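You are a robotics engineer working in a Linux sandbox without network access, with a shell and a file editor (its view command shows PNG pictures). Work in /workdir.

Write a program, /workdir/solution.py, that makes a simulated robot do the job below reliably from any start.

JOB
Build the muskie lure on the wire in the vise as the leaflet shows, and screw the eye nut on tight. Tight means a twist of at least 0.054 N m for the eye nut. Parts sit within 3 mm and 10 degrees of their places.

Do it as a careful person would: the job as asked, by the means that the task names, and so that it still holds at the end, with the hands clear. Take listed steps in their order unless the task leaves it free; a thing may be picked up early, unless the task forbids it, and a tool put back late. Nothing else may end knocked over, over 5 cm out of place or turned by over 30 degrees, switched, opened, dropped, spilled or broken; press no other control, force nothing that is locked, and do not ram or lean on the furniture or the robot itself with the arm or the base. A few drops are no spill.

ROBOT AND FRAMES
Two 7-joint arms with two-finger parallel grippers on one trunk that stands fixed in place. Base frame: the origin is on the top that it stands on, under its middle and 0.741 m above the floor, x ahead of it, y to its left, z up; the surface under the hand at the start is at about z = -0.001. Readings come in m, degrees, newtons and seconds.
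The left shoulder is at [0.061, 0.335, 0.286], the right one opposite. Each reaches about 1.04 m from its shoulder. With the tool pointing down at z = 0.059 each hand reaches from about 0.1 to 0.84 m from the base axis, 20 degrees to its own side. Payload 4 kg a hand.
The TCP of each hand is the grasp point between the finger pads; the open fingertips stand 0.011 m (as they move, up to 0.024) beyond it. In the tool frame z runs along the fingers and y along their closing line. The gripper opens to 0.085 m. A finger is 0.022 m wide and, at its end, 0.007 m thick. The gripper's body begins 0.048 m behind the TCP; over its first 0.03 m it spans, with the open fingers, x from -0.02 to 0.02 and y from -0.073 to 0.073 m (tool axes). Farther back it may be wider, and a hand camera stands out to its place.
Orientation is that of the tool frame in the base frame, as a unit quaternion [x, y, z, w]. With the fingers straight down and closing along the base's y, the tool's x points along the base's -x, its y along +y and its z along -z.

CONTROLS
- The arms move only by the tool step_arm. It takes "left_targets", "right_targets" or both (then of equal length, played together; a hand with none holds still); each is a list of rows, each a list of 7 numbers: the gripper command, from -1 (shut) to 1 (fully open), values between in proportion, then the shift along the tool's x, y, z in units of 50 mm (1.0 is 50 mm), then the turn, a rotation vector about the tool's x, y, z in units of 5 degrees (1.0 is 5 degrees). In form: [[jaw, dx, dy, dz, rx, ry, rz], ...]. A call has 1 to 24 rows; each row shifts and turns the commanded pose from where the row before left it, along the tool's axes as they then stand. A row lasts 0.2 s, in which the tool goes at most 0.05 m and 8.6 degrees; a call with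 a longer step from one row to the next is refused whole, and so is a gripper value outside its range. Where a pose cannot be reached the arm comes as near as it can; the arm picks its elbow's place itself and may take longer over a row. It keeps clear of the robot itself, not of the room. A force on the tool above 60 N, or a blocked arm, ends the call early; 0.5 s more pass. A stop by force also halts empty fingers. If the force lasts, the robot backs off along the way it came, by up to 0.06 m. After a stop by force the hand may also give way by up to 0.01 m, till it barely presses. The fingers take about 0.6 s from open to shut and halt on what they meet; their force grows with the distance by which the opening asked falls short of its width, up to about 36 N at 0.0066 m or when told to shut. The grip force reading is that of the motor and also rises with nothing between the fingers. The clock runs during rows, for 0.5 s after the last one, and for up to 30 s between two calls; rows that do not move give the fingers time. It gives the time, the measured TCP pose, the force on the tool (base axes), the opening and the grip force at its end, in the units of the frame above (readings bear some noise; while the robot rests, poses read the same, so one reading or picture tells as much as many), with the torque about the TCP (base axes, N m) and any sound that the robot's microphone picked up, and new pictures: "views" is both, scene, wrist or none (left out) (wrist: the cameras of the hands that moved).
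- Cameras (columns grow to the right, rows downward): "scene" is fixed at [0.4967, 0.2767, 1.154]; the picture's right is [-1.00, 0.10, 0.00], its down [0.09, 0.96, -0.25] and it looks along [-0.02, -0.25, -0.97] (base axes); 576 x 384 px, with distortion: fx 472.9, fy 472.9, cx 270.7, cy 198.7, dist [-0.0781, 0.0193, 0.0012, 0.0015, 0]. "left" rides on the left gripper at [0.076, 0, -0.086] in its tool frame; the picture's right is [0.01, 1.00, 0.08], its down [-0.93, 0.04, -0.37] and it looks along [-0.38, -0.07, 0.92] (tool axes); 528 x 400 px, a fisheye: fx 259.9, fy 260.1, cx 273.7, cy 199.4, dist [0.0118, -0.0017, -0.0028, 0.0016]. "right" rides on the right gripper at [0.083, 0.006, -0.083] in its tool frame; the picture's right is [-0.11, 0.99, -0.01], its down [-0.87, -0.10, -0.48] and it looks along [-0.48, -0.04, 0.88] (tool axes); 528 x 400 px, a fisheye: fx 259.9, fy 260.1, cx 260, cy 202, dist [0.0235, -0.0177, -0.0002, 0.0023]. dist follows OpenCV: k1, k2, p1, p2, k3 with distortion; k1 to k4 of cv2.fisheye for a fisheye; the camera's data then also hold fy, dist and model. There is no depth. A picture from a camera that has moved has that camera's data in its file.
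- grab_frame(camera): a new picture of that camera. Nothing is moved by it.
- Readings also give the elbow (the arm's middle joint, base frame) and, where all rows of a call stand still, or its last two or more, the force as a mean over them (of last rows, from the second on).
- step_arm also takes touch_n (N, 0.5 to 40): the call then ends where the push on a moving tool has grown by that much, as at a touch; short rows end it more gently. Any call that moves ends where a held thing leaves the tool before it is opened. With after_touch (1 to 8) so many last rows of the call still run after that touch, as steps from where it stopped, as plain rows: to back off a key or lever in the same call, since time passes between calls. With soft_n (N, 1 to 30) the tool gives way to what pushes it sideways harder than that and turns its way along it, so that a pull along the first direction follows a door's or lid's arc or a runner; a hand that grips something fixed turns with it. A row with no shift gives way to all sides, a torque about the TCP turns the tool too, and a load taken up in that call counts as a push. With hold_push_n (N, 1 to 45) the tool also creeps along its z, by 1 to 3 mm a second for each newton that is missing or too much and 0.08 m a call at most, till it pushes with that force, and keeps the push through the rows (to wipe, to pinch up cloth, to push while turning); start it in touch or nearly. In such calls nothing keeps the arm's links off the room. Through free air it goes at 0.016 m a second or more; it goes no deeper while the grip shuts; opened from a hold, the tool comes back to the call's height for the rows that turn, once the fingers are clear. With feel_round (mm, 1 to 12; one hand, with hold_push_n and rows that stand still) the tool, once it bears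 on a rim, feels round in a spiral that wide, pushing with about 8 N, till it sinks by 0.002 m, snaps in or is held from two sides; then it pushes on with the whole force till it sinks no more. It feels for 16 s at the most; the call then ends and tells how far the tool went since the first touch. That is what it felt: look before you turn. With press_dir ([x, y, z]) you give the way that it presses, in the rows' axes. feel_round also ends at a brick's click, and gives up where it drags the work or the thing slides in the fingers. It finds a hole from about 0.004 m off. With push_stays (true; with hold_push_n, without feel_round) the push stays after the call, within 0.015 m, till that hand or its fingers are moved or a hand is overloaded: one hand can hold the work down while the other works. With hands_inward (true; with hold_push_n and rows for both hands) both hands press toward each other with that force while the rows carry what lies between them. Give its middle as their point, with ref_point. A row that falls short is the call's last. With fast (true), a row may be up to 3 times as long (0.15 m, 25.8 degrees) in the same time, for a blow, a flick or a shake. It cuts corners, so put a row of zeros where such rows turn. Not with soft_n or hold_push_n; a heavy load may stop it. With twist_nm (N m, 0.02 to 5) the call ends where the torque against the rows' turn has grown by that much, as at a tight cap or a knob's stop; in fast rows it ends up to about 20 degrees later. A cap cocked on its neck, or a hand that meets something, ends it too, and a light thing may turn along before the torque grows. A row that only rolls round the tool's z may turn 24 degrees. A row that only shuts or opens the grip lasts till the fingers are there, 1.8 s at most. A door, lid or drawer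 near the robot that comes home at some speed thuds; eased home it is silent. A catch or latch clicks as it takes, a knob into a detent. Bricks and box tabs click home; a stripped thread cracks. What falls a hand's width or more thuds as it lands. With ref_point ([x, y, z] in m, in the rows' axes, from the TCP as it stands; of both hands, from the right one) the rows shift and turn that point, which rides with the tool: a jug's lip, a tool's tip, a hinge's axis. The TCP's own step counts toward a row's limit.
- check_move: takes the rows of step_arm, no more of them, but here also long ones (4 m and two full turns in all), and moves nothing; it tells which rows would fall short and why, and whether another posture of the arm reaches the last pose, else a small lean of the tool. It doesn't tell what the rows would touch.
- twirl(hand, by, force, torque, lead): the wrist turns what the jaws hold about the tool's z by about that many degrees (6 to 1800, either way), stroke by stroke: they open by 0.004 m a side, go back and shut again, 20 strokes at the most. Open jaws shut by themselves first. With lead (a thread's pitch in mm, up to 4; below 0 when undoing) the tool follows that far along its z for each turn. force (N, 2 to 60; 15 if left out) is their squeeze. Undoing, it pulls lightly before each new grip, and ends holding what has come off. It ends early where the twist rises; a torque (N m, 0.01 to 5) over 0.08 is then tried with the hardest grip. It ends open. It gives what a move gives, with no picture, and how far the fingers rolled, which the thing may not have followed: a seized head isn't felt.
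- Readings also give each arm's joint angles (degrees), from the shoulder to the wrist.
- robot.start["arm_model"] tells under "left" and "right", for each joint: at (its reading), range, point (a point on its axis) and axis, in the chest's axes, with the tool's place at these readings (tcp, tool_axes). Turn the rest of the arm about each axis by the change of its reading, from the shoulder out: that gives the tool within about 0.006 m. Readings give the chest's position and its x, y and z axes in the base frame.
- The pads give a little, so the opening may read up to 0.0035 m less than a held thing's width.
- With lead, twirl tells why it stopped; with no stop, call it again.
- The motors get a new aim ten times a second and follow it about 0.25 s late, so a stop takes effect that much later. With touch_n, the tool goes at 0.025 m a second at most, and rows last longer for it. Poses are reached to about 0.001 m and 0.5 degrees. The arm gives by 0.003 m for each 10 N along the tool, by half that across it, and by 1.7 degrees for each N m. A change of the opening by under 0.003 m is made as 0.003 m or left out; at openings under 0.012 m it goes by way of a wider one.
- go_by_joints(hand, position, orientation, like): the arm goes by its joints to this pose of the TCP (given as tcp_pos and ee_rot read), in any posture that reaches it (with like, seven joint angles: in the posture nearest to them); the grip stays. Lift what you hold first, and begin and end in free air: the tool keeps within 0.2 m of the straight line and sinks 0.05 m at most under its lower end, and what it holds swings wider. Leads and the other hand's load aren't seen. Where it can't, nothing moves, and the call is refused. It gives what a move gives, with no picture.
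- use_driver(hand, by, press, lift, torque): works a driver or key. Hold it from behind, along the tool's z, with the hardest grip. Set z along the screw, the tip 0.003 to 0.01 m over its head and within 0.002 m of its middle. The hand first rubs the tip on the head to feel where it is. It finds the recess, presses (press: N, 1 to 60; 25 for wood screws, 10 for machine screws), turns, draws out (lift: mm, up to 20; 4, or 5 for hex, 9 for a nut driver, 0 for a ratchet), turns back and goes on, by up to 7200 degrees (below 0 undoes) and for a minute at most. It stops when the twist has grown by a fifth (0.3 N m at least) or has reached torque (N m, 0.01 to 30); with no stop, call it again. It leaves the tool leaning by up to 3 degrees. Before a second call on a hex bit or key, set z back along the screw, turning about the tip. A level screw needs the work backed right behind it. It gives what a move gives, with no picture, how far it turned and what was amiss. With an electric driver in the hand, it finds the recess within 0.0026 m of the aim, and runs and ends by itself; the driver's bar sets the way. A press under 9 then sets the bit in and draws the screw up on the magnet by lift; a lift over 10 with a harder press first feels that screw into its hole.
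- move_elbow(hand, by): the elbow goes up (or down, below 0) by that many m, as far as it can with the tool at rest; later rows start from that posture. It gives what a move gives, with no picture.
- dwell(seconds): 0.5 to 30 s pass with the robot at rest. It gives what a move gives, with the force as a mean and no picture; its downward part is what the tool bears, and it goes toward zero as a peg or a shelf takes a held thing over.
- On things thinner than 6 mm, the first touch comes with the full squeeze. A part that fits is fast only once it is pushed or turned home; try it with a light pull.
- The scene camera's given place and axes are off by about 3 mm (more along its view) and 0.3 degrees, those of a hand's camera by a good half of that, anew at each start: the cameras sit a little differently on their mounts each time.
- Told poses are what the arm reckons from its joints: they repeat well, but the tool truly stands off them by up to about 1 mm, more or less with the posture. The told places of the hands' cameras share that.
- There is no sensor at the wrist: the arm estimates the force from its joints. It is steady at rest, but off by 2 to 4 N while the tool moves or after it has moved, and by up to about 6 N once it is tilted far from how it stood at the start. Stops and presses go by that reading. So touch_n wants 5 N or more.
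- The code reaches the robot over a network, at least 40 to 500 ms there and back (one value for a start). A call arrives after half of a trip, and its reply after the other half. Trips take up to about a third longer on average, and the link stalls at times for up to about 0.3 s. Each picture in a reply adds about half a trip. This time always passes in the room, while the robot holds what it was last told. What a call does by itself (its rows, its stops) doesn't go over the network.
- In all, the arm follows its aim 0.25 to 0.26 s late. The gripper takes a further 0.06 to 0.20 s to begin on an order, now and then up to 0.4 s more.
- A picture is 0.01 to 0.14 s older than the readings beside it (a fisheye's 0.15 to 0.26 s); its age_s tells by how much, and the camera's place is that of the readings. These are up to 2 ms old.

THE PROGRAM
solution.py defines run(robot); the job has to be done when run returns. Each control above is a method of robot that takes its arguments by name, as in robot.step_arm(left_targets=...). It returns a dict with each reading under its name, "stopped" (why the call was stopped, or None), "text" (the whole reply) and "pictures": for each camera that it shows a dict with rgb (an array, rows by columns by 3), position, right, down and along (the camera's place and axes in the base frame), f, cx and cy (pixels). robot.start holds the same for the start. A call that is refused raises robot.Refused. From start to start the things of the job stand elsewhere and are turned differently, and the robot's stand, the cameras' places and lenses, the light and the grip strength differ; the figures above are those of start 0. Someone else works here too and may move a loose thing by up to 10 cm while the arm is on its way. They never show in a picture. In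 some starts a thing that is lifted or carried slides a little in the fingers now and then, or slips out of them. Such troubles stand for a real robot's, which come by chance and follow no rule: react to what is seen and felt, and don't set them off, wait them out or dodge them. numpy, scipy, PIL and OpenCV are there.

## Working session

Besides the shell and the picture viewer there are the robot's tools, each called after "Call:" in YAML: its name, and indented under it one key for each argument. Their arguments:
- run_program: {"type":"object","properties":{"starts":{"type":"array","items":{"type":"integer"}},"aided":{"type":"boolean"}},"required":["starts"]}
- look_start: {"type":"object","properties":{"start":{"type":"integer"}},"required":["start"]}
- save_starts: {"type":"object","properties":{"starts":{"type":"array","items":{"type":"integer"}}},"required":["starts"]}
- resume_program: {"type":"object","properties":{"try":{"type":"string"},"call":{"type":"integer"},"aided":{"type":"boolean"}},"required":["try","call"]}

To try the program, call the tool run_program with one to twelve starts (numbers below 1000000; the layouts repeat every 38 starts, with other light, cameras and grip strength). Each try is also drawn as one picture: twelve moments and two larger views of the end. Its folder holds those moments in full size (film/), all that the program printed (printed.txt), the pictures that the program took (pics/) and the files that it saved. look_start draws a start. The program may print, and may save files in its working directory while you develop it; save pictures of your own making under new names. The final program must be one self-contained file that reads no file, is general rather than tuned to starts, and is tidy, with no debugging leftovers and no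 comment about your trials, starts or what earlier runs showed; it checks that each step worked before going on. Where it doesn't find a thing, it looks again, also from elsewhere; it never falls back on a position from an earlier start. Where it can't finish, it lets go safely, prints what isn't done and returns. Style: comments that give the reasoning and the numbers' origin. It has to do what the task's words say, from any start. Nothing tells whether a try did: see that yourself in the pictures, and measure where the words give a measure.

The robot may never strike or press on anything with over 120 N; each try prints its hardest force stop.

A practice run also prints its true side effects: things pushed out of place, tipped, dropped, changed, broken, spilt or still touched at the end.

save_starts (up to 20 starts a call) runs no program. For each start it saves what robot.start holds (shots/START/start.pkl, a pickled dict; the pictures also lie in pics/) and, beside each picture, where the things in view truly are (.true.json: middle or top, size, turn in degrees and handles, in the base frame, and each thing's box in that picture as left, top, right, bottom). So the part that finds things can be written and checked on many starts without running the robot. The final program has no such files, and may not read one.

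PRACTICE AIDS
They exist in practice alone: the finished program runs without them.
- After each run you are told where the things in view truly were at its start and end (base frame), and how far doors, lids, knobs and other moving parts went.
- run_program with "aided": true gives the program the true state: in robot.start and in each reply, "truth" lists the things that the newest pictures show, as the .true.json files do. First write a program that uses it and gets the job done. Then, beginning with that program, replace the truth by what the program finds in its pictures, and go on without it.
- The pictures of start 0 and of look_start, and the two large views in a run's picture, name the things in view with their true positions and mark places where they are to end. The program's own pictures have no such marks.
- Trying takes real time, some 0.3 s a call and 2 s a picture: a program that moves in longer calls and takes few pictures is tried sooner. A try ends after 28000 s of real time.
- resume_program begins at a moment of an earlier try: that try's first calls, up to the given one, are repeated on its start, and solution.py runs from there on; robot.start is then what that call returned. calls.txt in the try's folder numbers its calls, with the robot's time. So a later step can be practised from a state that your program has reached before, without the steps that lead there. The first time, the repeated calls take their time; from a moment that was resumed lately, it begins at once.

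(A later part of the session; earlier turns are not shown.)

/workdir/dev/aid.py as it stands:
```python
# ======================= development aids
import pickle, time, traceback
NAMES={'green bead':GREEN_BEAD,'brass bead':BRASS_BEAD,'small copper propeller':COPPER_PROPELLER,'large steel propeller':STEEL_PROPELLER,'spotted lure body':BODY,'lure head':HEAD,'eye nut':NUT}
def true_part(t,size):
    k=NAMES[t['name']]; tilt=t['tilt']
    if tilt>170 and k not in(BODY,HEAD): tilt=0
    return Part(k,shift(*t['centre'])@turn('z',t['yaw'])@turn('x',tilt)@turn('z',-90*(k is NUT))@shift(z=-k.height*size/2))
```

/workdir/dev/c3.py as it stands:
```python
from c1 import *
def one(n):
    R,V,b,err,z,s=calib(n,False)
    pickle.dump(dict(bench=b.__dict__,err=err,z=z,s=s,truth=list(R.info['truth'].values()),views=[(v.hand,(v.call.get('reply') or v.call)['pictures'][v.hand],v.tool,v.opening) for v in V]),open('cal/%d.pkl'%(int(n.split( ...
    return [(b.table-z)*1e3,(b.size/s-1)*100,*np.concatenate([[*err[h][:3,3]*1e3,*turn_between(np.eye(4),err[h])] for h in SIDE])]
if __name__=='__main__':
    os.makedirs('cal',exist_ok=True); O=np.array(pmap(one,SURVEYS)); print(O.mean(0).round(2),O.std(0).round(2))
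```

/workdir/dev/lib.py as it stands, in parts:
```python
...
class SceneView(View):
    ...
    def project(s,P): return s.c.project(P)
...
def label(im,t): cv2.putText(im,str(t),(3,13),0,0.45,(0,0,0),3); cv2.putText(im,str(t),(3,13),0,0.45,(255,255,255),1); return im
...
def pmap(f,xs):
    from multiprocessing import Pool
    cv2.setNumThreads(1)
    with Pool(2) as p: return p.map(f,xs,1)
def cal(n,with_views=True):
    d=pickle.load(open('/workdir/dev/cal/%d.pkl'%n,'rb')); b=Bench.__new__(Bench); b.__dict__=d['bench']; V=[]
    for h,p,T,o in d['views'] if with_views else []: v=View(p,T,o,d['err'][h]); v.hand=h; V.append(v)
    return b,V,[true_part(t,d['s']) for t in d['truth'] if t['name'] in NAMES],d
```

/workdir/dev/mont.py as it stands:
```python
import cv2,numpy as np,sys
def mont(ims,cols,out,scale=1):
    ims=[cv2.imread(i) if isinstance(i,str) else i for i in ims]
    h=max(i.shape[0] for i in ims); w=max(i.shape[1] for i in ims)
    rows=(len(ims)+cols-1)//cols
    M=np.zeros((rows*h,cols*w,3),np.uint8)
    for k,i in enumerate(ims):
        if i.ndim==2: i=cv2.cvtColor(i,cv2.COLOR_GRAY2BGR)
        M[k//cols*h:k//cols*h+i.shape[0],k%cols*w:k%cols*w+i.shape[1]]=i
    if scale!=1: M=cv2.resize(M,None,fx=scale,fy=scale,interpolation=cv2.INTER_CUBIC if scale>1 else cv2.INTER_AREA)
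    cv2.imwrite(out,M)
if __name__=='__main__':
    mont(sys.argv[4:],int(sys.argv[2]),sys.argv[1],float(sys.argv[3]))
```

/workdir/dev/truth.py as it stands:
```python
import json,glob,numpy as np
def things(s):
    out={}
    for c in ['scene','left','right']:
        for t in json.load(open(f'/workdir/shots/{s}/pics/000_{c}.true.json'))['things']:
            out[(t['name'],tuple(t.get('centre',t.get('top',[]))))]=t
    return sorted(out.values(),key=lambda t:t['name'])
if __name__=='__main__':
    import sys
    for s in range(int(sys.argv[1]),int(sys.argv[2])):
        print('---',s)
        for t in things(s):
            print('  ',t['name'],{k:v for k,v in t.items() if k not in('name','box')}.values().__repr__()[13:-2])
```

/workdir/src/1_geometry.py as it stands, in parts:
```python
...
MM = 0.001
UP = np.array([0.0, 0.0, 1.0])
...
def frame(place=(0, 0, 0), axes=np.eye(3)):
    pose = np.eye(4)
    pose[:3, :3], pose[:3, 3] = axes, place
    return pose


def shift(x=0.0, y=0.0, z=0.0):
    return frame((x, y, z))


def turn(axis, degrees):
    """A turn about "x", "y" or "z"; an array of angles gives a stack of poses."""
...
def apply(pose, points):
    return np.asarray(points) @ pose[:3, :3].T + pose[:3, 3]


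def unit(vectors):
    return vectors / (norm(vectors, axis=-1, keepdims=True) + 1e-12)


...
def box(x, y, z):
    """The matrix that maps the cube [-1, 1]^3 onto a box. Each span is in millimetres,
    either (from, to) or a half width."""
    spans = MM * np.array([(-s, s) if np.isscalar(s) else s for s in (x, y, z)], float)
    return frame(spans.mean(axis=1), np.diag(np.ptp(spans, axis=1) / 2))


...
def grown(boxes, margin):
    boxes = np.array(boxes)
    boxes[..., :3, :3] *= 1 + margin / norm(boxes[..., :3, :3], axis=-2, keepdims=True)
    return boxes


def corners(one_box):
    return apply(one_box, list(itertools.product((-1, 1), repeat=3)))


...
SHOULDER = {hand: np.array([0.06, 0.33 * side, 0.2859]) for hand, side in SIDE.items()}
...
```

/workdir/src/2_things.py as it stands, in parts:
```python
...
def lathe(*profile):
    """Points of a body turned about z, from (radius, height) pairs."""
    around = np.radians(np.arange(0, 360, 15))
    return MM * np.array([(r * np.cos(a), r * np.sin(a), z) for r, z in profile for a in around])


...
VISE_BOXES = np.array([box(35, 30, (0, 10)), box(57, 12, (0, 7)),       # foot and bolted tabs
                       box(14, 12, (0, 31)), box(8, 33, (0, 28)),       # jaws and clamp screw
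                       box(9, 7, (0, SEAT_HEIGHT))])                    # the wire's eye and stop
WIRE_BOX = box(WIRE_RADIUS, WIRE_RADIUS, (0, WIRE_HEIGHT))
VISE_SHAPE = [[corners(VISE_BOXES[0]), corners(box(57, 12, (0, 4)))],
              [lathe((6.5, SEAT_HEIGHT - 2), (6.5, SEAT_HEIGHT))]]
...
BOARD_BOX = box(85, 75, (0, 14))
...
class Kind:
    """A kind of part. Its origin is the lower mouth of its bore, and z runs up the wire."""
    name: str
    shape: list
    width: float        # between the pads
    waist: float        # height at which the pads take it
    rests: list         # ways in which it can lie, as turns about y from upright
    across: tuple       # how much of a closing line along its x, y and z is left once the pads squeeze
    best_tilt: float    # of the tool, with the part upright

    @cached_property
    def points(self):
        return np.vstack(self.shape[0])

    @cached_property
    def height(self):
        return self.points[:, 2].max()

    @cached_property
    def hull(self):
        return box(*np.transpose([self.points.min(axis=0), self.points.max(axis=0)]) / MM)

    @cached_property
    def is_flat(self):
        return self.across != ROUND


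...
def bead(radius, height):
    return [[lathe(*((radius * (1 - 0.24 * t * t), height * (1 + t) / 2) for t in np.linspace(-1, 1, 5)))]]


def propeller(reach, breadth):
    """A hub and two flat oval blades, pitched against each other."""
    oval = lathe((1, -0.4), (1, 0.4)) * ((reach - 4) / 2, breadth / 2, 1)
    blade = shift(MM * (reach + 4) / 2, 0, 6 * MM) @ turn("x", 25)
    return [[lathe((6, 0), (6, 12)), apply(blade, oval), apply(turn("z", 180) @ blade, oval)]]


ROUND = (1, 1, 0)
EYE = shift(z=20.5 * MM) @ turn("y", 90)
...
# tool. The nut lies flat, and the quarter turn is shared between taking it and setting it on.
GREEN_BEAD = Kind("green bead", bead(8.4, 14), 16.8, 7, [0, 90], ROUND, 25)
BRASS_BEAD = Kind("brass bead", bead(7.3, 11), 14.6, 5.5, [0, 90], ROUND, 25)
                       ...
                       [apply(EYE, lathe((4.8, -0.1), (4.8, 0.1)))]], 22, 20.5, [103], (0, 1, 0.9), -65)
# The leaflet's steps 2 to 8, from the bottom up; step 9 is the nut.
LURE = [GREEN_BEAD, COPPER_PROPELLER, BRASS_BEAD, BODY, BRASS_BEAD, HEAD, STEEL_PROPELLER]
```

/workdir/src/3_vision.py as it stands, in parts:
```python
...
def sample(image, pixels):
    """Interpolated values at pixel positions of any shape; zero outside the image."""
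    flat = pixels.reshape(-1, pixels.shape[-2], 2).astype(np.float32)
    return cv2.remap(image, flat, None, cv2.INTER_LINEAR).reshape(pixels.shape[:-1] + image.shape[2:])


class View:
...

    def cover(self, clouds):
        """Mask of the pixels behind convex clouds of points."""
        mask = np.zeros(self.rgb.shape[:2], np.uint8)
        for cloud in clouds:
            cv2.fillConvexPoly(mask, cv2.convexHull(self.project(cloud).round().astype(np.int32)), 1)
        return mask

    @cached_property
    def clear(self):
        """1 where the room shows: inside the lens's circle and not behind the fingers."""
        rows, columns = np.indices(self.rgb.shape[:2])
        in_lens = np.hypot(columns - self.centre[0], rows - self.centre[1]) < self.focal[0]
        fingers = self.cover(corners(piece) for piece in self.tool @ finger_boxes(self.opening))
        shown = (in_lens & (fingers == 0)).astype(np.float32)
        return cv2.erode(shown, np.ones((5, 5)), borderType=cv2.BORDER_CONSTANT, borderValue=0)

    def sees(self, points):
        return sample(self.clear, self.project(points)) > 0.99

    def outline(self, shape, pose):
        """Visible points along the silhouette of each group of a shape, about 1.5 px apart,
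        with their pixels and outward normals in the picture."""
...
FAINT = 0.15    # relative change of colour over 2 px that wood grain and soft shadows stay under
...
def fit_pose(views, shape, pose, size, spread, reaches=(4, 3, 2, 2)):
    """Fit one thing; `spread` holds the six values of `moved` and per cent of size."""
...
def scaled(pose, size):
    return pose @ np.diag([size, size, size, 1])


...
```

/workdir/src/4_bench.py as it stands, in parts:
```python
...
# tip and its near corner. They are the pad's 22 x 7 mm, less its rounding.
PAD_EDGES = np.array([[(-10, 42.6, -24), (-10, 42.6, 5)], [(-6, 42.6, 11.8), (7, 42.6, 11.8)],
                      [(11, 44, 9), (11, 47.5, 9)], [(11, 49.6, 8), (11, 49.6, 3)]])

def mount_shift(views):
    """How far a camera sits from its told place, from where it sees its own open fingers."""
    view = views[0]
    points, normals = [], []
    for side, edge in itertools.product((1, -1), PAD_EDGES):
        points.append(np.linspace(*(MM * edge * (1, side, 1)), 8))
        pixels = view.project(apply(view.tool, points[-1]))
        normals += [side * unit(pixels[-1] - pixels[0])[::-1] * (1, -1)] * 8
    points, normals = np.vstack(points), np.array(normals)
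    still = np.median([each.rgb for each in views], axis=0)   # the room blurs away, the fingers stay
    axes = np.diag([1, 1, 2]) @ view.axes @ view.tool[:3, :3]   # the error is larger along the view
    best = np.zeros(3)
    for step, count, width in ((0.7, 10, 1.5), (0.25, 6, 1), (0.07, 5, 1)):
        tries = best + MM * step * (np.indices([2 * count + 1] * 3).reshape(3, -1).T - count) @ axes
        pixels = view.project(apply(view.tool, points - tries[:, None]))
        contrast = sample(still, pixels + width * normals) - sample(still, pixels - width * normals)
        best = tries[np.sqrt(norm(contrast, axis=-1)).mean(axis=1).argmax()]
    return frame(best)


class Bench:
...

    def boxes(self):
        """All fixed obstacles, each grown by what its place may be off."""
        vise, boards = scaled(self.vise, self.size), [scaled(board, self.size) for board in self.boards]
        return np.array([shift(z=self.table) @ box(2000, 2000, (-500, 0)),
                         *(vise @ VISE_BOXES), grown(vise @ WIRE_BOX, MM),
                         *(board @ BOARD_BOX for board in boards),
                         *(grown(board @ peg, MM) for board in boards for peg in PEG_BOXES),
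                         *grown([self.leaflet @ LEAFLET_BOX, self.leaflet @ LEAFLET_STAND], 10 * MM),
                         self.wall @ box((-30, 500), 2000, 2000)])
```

View /workdir/view/a.png

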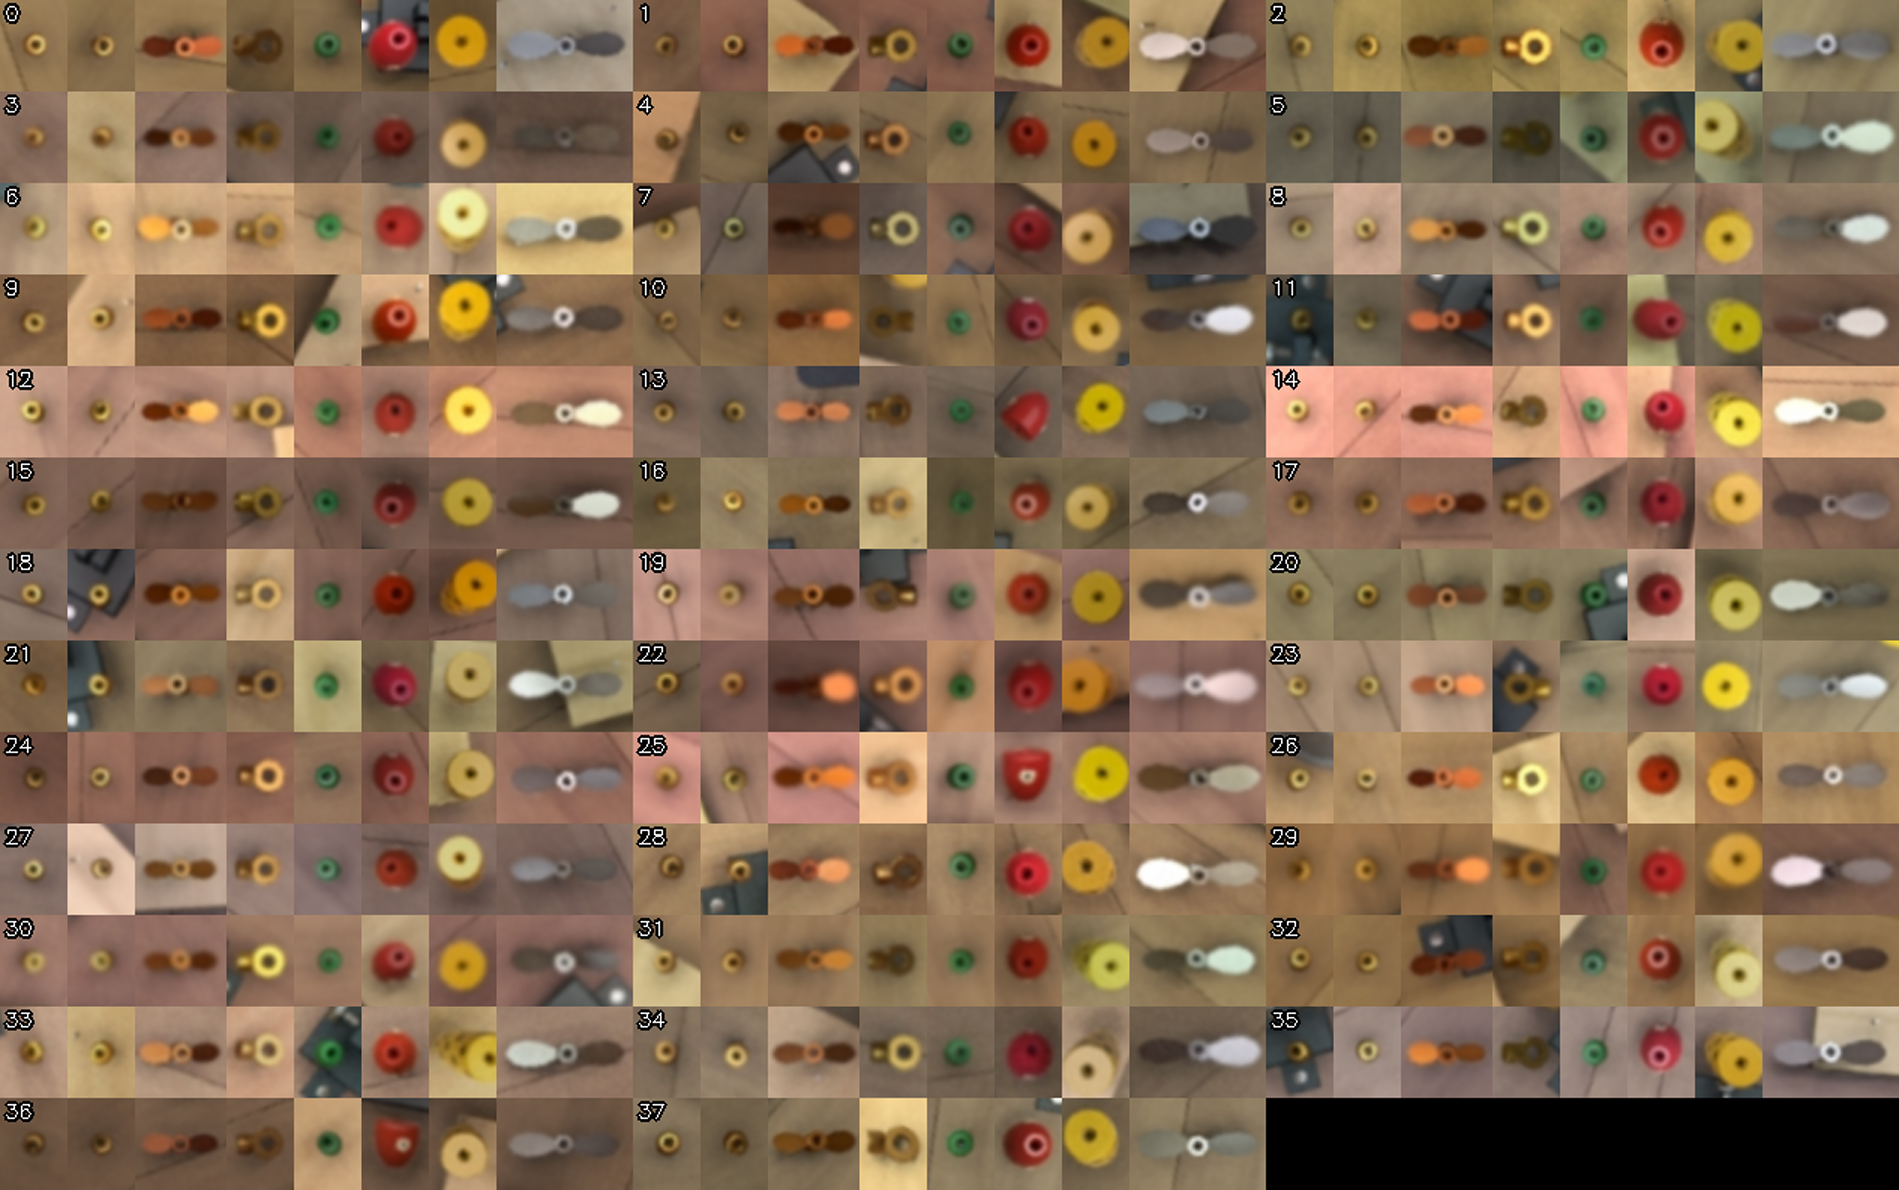

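```bash
cd /workdir/dev; python3 - <<'E'
p='../src/4_bench.py'; s=open(p).read()
a=s.index('PAD_EDGES = '); b=s.index('def mount_shift')
s=s[:a]+'''PAD_EDGES = np.array([[(-10.5, 42.6, -24), (-10.5, 42.6, 5)], [(-6, 42.6, 11), (7, 42.6, 11)],
                      [(10.5, 44, 8.5), (10.5, 47.5, 8.5)], [(10.5, 49.6, 8), (10.5, 49.6, 3)]])


'''+s[b:]
open(p,'w').write(s)
E
python3 c3.py; cat > p2.py <<'E'
exec(open('lib.py').read())
def one(n):
    b,V,P,d=cal(n); out={}
    g=apply(frame(b.vise[:3,3],b.wall[:3,:3]),np.stack(np.meshgrid(np.linspace(-.25,.25,40),np.linspace(-.45,.45,70),[0]),-1)[:,:,0])
    for v in V:
        m=v.sees(g)
        if m.sum()<50: continue
        L=np.log(v.rgb+6); ref=np.median(sample(L,v.project(g))[m],0)
        for name,cl in [(p.kind.name,[apply(scaled(p.pose,d['s']),x) for x in p.kind.shape[0]]) for p in P]+[('board',[corners(x@BOARD_BOX)]) for x in b.boards]+[('vise',[corners(b.vise@VISE_BOXES[0])]),('table',[g[::69,::39].reshape(-1,3)])]:
            c=np.vstack(cl).mean(0)
            if norm(v.eye-c)>.45 or not v.sees(c[None])[0]: continue
            k=cv2.erode(v.cover(cl),np.ones((3,3)))*v.clear>0; x=L[k]-ref
            if len(x): out.setdefault(name,[]).append(x[np.random.randint(len(x),size=60)])
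    return {k:np.vstack(x) for k,x in out.items()}
if __name__=='__main__':
    O=pmap(one,range(38)); ims=[]
    for k in O[0]:
        im=np.full((400,400,3),255,np.uint8); f=lambda u,v:(int(170+u*100),int(130-v*100))
        for t in np.arange(-3,3,.5): c=(0,0,0) if t==0 else (210,)*3; cv2.line(im,f(t,-3),f(t,3),c); cv2.line(im,f(-3,t),f(3,t),c)
        for o in O:
            if k in o:
                for x in o[k][::3]: cv2.circle(im,f(x[0]-x[1],x[2]-x[1]),0,(255,150,100))
        for o in O:
            if k in o: x=o[k]; cv2.circle(im,f(np.median(x[:,0]-x[:,1]),np.median(x[:,2]-x[:,1])),2,(0,0,255),-1)
        ims.append(label(im,k+' G %s'%np.percentile(np.vstack([o[k] for o in O if k in o])[:,1],[5,50,95]).round(1)))
    mont(ims,4,'../view/a.png')
E
python3 p2.py
```

```text
[-0.62 -0.8  -0.14  1.07 -0.04  0.   -0.   -0.01  0.21  0.19 -0.27 -0.01 -0.02  0.03] [0.87 0.39 1.36 0.83 2.01 0.11 0.1  0.15 1.21 1.37 1.91 0.1  0.12 0.15]
```

View /workdir/view/a.png

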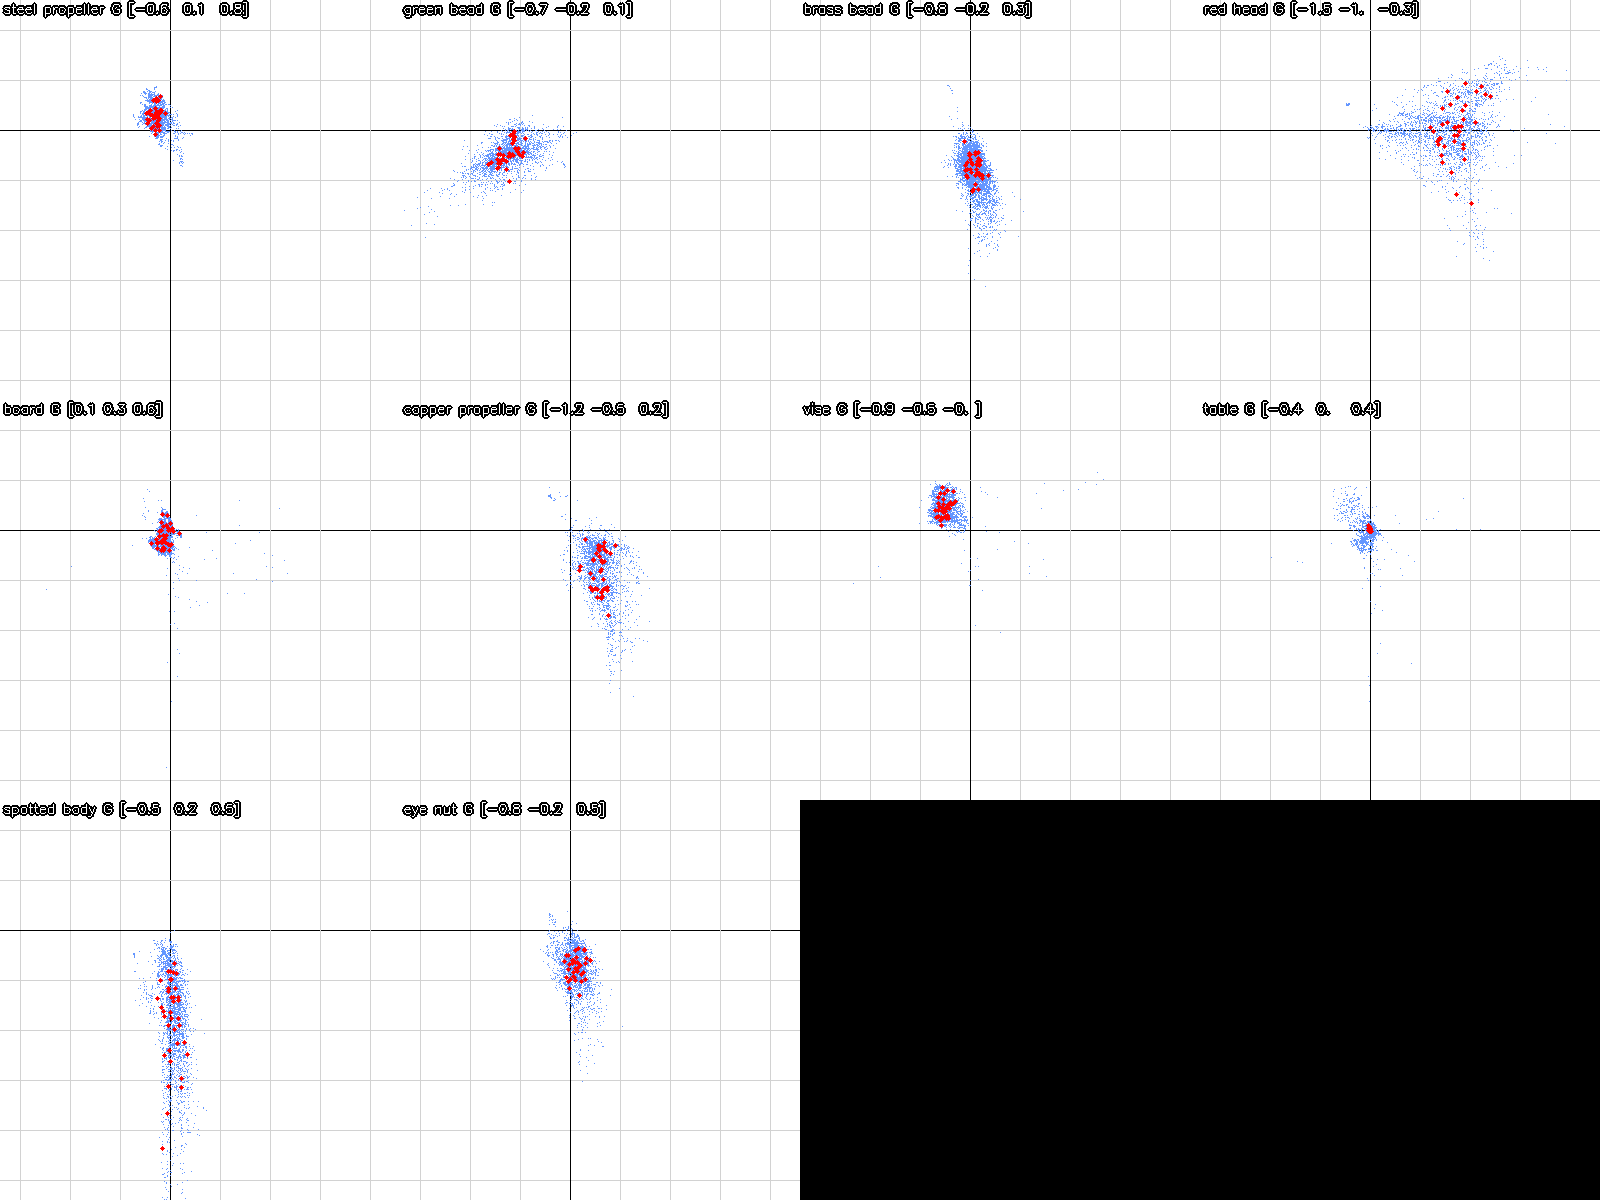

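```bash
cd /workdir; python3 - <<'E'
p='src/2_things.py'; s=open(p).read()
s=s.replace("""    shape: list
    width""","""    shape: list
    tint: tuple         # log(red / green) and log(blue / green), less those of the table's wood
    width""")
a=s.index('GREEN_BEAD = Kind'); b=s.index("# The leaflet's steps")
s=s[:a]+'''BRASS = (0.03, -0.35)
GREEN_BEAD = Kind("green bead", bead(8.4, 14), (-0.6, -0.2), 16.8, 7, [0, 90], ROUND, 25)
BRASS_BEAD = Kind("brass bead", bead(7.3, 11), BRASS, 14.6, 5.5, [0, 90], ROUND, 25)
COPPER_PROPELLER = Kind("copper propeller", propeller(26, 14), (0.3, -0.2), 12, 6, [0], (0.4, 1, 0), 25)
STEEL_PROPELLER = Kind("steel propeller", propeller(38, 18), (-0.13, 0.1), 12, 6, [0], (0.4, 1, 0), 25)
BODY = Kind("spotted body", [[lathe((6, 0), (9.5, 15), (12.8, 35), (14.7, 55), (15, 70))]],
            (0, -0.8), 30, 62, [0, 83], ROUND, 0)
HEAD = Kind("red head", [[lathe((15, 0), (14.8, 7), (13, 16), (10, 24), (6, 30))]],
            (0.85, 0), 30, 6, [0, 104], ROUND, 15)
NUT = Kind("eye nut", [[lathe((7, 0), (7, 11)), apply(EYE, lathe((11, -2), (11, 2)))],
                       [apply(EYE, lathe((4.8, -0.1), (4.8, 0.1)))]], BRASS, 22, 20.5, [103], (0, 1, 0.9), -65)
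'''+s[b:]
open(p,'w').write(s)
p='src/3_vision.py'; s=open(p).read()
s=s.replace("""    def sees(self, points):""","""    @cached_property
    def tints(self):
        \"\"\"log(red / green), log(blue / green) and log(green). Differences of these between
        neighbouring places depend neither on the exposure nor on the colour cast.\"\"\"
        return np.log(self.rgb + 6) @ np.float32([(1, 0, 0), (-1, -1, 1), (0, 1, 0)])

    def sees(self, points):""")
open(p,'w').write(s)
p='src/4_bench.py'; s=open(p).read()
s=s.replace("""    def boxes(self):""","""    def ground(self, places, overhang=2 * MM):
        \"\"\"The points on the table, a board or the vise's foot that lie under `places`.\"\"\"
        heights = np.full(np.shape(places)[:-1], self.table)
        for pose, slab in [(self.vise, VISE_TABS), (self.vise, VISE_BOXES[0]), *((b, BOARD_BOX) for b in self.boards)]:
            slab = scaled(pose, self.size) @ slab
            over = abs(apply(inv(grown(slab, overhang)), places)[..., :2]).max(axis=-1) < 1
            heights[over] = corners(slab)[:, 2].max()
        return places * np.array([1, 1, 0]) + heights[..., None] * UP

    def boxes(self):""")
open(p,'w').write(s)
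p='src/2_things.py'; s=open(p).read()
s=s.replace("VISE_SHAPE = [[corners(VISE_BOXES[0]), corners(box(57, 12, (0, 4)))],","VISE_TABS = box(57, 12, (0, 4))\nVISE_SHAPE = [[corners(VISE_BOXES[0]), corners(VISE_TABS)],")
open(p,'w').write(s)
open('src/5_parts.py','w').write('''
# ---------------------------------------------------------------- finding the parts
LIKE_ENOUGH = 0.3


def lattice(*lines):
    return np.stack(np.meshgrid(*lines, indexing="ij"), axis=-1)


def likeness(views, kind, pose, shifts=np.zeros((1, 3))):
    """How well a part fits the pictures at each of some small shifts of a (scaled) pose, up to 1:
    across its outline the tint has to change towards the part's own, and there has to be an edge."""
    total, weights = np.zeros(len(shifts)), 1e-9
    for view in views:
        points, _, normals = view.outline(kind.shape[:1], pose)
        if len(points):
            pixels = view.project(points + shifts[:, None])
            reach = np.clip(1.2 * MM * view.focal[0] / norm(points[0] - view.eye), 1.5, 2.5) * normals
            change = sample(view.tints, pixels - reach) - sample(view.tints, pixels + reach)
            towards = change[..., :2] @ unit(kind.tint) / (norm(change[..., :2], axis=-1) + norm(kind.tint) / 5)
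            edge = (change ** 2).sum(axis=-1)
            total += (0.7 * towards + 0.3 * edge / (edge + FAINT ** 2)).sum(axis=1)
            weights += len(points)
    return total / weights


def nearest_views(views, place, count=4):
    showing = [view for view in views if view.sees(place[None])[0]]
    return sorted(showing, key=lambda view: norm(view.eye - place))[:count]


def resting_poses(kind, size):
    """The ways in which a part can lie on z = 0, with its middle over the origin."""
    for lean in kind.rests:
        for yaw in range(0, 360 if lean else 180 if kind.is_flat else 1, 15 if lean else 10):
            pose = turn("z", yaw) @ turn("y", lean) @ shift(z=-size * kind.height / 2)
            yield shift(z=-apply(scaled(pose, size), kind.points)[:, 2].min()) @ pose


def match(views, bench, kind, place):
    """The likeness and the pose of the best fit for a part within 14 mm of a place."""
    line = np.arange(-14, 15, 2) * MM
    place = bench.ground(place)
    shifts = bench.ground(place + lattice(line, line, [0]).reshape(-1, 3)) - place
    views, fits = nearest_views(views, place), []
    for pose in resting_poses(kind, bench.size):
        scores = likeness(views, kind, scaled(frame(place) @ pose, bench.size), shifts)
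        fits.append((scores.max(), frame(place + shifts[scores.argmax()]) @ pose))
    poses = [fit_pose(views, kind.shape, pose, bench.size, (1.5, 1.5, 0, 0, 0, 6, 2), (3, 2, 2))[0]
             for _, pose in sorted(fits, key=lambda fit: -fit[0])[:3]]
    return max(((likeness(views, kind, scaled(pose, bench.size))[0], pose) for pose in poses), key=lambda fit: fit[0])


class Plan:
    """The views laid flat on the table, in cells of 2 mm, as far as the arms reach."""

    def __init__(self, views, bench):
        self.views, self.bench = views, bench
        self.places = bench.ground(lattice(np.arange(-0.1, 1.15, 0.002), np.arange(-0.7, 0.7, 0.002), [0])[:, :, 0])
        lifted = self.places + 6 * MM * UP   # about the middle of the small parts
        self.pixels = [view.project(lifted).astype(np.float32) for view in views]
        self.weights = [np.float32(norm(lifted - view.eye, axis=-1) ** -5) for view in views]
        self.open_table = apply(inv(bench.wall), lifted)[..., 0] < 0
        for post in (0, 0, 0), *SHOULDER.values():
            self.open_table &= norm((lifted - post)[..., :2], axis=-1) > 0.052

    def suspects(self, kind, known, count=8):
        """Small patches that have more of a part's tint than what is round them."""
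        total, weights = 0, 1.0
        for view, pixels, weight in zip(self.views, self.pixels, self.weights):
            hidden = view.cover(apply(scaled(part.pose, self.bench.size), part.kind.points) for part in known)
            weight = weight * sample(view.clear * (1 - cv2.dilate(hidden, np.ones((5, 5)))), pixels)
            total += weight * sample(view.tints[..., :2] @ np.float32(kind.tint), pixels)
            weights += weight
        disc = cv2.getStructuringElement(cv2.MORPH_ELLIPSE, (21, 21) if kind.width > 20 else (13, 13))
        excess = cv2.morphologyEx(cv2.GaussianBlur(total / weights, (0, 0), 0.7), cv2.MORPH_TOPHAT, disc)
        excess = cv2.GaussianBlur(excess, (0, 0), np.ptp(kind.points, axis=0).max() / 0.008) * self.open_table
        peaks = excess == cv2.dilate(excess, np.ones((9, 9)))
        return self.places[peaks][np.argsort(-excess[peaks])[:count]]
''')
E
cd dev; cat > p3.py <<'E'
exec(open('lib.py').read())
ORDER=[BODY,HEAD,GREEN_BEAD,COPPER_PROPELLER,NUT,BRASS_BEAD,STEEL_PROPELLER]
mid=lambda k,p:apply(p,(0,0,k.height/2))
def one(n):
    b,V,P,d=cal(n); t=time.time(); plan=Plan(V,b); known=[]; out='%2d'%n; rec=[]
    for k in ORDER:
        C=plan.suspects(k,known); M=[match(V,b,k,c) for c in C]; T=[p for p in P if p.kind is k]; good=set()
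        for p in T:
            I=[i for i,m in enumerate(M) if norm((mid(k,m[1])-mid(k,p.pose))[:2])<.005]; good|=set(I)
            out+=' %s%d:%.0f'%(k.name[:2],I[0],100*max(M[i][0] for i in I)) if I else ' %sMISS(%.0f)'%(k.name[:2],1e3*norm((C-mid(k,p.pose))[:,:2],axis=1).min())
        known+=T; F=[m for i,m in enumerate(M) if i not in good and min(norm((mid(k,m[1])-mid(p.kind,p.pose))[:2]) for p in known)>.02]
        out+='/%.0f'%(100*max([m[0] for m in F],default=0))
    return out+' t%.0f'%(time.time()-t)
if __name__=='__main__':
    for x in pmap(one,[int(a) for a in sys.argv[1:]] or range(38)): print(x)
E
python3 p3.py
```

```text
 0 sp0:87/49 re0:79/39 gr0:78/39 co0:80/58 ey1:79/70 br7:75 br6:74/66 st6:69/53 t12
 1 sp1:75/67 re0:81/51 gr0:85/44 co0:88/46 ey1:86/69 br1:78 br0:81/60 st7:74/65 t13
 2 sp2:73/71 re0:78/81 gr0:81/43 co0:84/65 ey2:74/91 br2:80 br1:79/82 st1:71/64 t13
 3 sp0:77/41 re0:79/45 gr0:84/37 co0:82/56 ey0:85/55 br1:81 br2:78/58 stMISS(74)/56 t12
 4 sp0:83/36 re0:79/42 gr0:80/37 co0:84/44 ey2:73/51 br4:85 br5:83/55 st7:63/34 t12
 5 sp1:70/32 re0:72/51 gr0:78/39 co1:77/50 ey0:88/42 br1:81 br0:81/42 st1:78/37 t14
 6 sp2:65/77 re0:76/34 gr0:84/44 co1:59/57 ey1:77/84 br3:75 br2:78/82 st1:71/50 t12
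 7 sp2:71/54 re0:78/45 gr0:81/45 co0:79/61 ey1:68/86 br1:83 br2:82/87 st3:72/61 t13
 8 sp1:74/66 re0:80/44 gr0:82/41 co0:82/45 ey1:79/67 br0:79 br1:78/58 st1:69/37 t12
 9 sp1:81/63 re0:72/77 gr0:84/64 co1:77/86 ey2:81/79 br3:77 br2:81/84 st1:60/62 t12
10 sp1:73/72 re0:73/76 gr0:81/51 co2:80/80 ey1:75/77 br6:74 br4:75/69 st2:66/60 t12
11 sp0:82/26 re0:81/39 gr0:84/37 co0:82/51 ey0:78/45 br0:86 br1:76/41 st0:47/44 t12
12 sp1:81/70 re0:79/77 gr0:86/63 co0:75/73 ey1:83/79 br1:88 br0:89/72 st4:50/64 t11
13 sp0:89/54 re0:84/38 gr0:86/35 co0:83/44 ey0:84/56 br1:86 br0:85/40 st3:53/57 t12
14 sp0:73/51 re0:78/49 gr0:84/46 co0:70/50 ey0:80/65 br0:82 br1:81/62 st1:73/50 t11
15 sp0:83/29 re0:73/40 gr0:88/49 co0:80/39 ey0:88/46 br1:89 br0:89/61 stMISS(21)/53 t12
16 sp2:75/44 re0:73/50 gr0:82/36 co0:79/58 ey4:70/58 br0:83 br3:77/45 st3:67/51 t12
17 sp3:75/59 re0:77/76 gr0:73/39 co0:84/53 ey1:86/76 br0:88 br1:86/67 st7:61/53 t12
18 sp0:88/56 re0:75/54 gr0:85/40 co0:78/59 ey5:78/76 br1:86 br0:88/66 st3:75/63 t12
19 sp1:86/62 re0:74/71 gr0:79/41 co0:79/63 ey1:72/90 br2:74 br1:81/83 st1:61/55 t12
20 sp0:83/26 re0:80/72 gr0:83/35 co1:80/69 ey0:87/38 br1:87 br0:87/40 st2:71/41 t13
21 sp1:67/71 re0:79/39 gr0:85/39 co1:51/58 ey3:71/86 br0:86 br2:78/81 stMISS(78)/65 t11
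22 sp0:81/34 re0:79/50 gr0:81/41 co0:79/47 ey0:82/53 br1:86 br0:84/50 st2:79/49 t13
23 sp0:84/37 re0:83/42 gr0:81/36 co1:78/44 ey0:84/50 br1:79 br0:81/44 st1:67/58 t12
24 sp0:71/29 re0:73/57 gr0:83/42 co0:73/57 ey0:77/48 br0:86 br1:83/50 st1:80/42 t12
25 sp0:90/63 re0:81/76 gr0:82/43 co0:77/67 ey5:77/81 br2:84 br1:87/77 stMISS(87)/63 t12
26 sp0:80/51 re0:74/79 gr0:82/46 co0:79/61 eyMISS(6)/75 brMISS(212) br7:68/78 st2:74/65 t11
27 sp0:80/36 re0:74/38 gr0:82/40 co0:84/55 ey0:80/63 br0:81 br1:78/56 st1:64/58 t11
28 sp2:77/49 re0:83/37 gr0:76/43 co0:79/49 ey2:74/72 br2:79 br3:80/74 st2:81/52 t13
29 sp2:71/48 re0:80/51 gr0:84/41 co0:82/64 ey1:75/83 br2:85 br0:84/80 st6:79/53 t13
30 sp0:86/51 re0:78/41 gr0:82/46 co0:78/48 ey0:83/66 br1:81 br0:83/63 st6:63/43 t12
31 sp0:78/32 re0:57/37 gr0:85/37 co0:79/40 ey0:80/44 br1:79 br0:78/40 st1:74/45 t12
32 sp1:75/70 re1:76/77 gr0:80/37 co1:69/66 ey1:81/81 br2:75 br3:72/71 st0:64/62 t11
33 sp1:80/45 re0:78/69 gr0:81/72 co1:79/72 ey4:73/83 br1:88 br2:87/77 st3:57/57 t12
34 sp2:61/32 re0:78/41 gr0:82/44 co1:84/40 ey1:81/41 br2:78 br0:78/44 st1:56/48 t13
35 sp1:80/70 re1:77/75 gr0:84/36 co0:85/51 ey1:81/71 br0:87 br2:84/58 st2:62/47 t11
36 sp1:72/44 re0:76/38 gr0:79/36 co1:74/50 ey1:80/68 br1:83 br2:80/65 st3:75/62 t12
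37 sp1:83/56 re0:79/41 gr0:85/42 co0:84/59 ey1:82/81 br2:85 br1:86/74 st3:74/51 t12
```

```bash
cd /workdir/dev; cat > p4.py <<'E'
exec(open('lib.py').read())
def one(n):
    b,V,P,d=cal(n); plan=Plan(V,b); tot=0; W=1
    for v,px,w in zip(V,plan.pixels,plan.weights): w=w*sample(v.clear,px); tot+=w[...,None]*sample(v.rgb,px); W+=w
    im=tot/W[...,None]; im=(np.clip(im/np.percentile(im,95),0,1)**.8*240).astype(np.uint8)[...,::-1].copy()
    f=lambda c:(int((c[1]+.7)/.002),int((c[0]+.1)/.002))
    for k,col in((STEEL_PROPELLER,(255,0,0)),(BRASS_BEAD,(0,255,255))):
        for c in plan.suspects(k,[p for p in P if p.kind not in(BRASS_BEAD,STEEL_PROPELLER)]): cv2.circle(im,f(c),10,col,1)
    cv2.polylines(im,[np.array([f(c) for c in apply(frame(b.vise[:3,3],b.wall[:3,:3]),[(.3,.46,0),(.3,-.46,0),(-.3,-.46,0),(-.3,.46,0)])])],True,(0,0,255))
    return label(im,n)
if __name__=='__main__': mont(pmap(one,[2,3,21,25,26,15]),3,'../view/a.png',.85)
E
python3 p4.py
```

```text
(no output)
```

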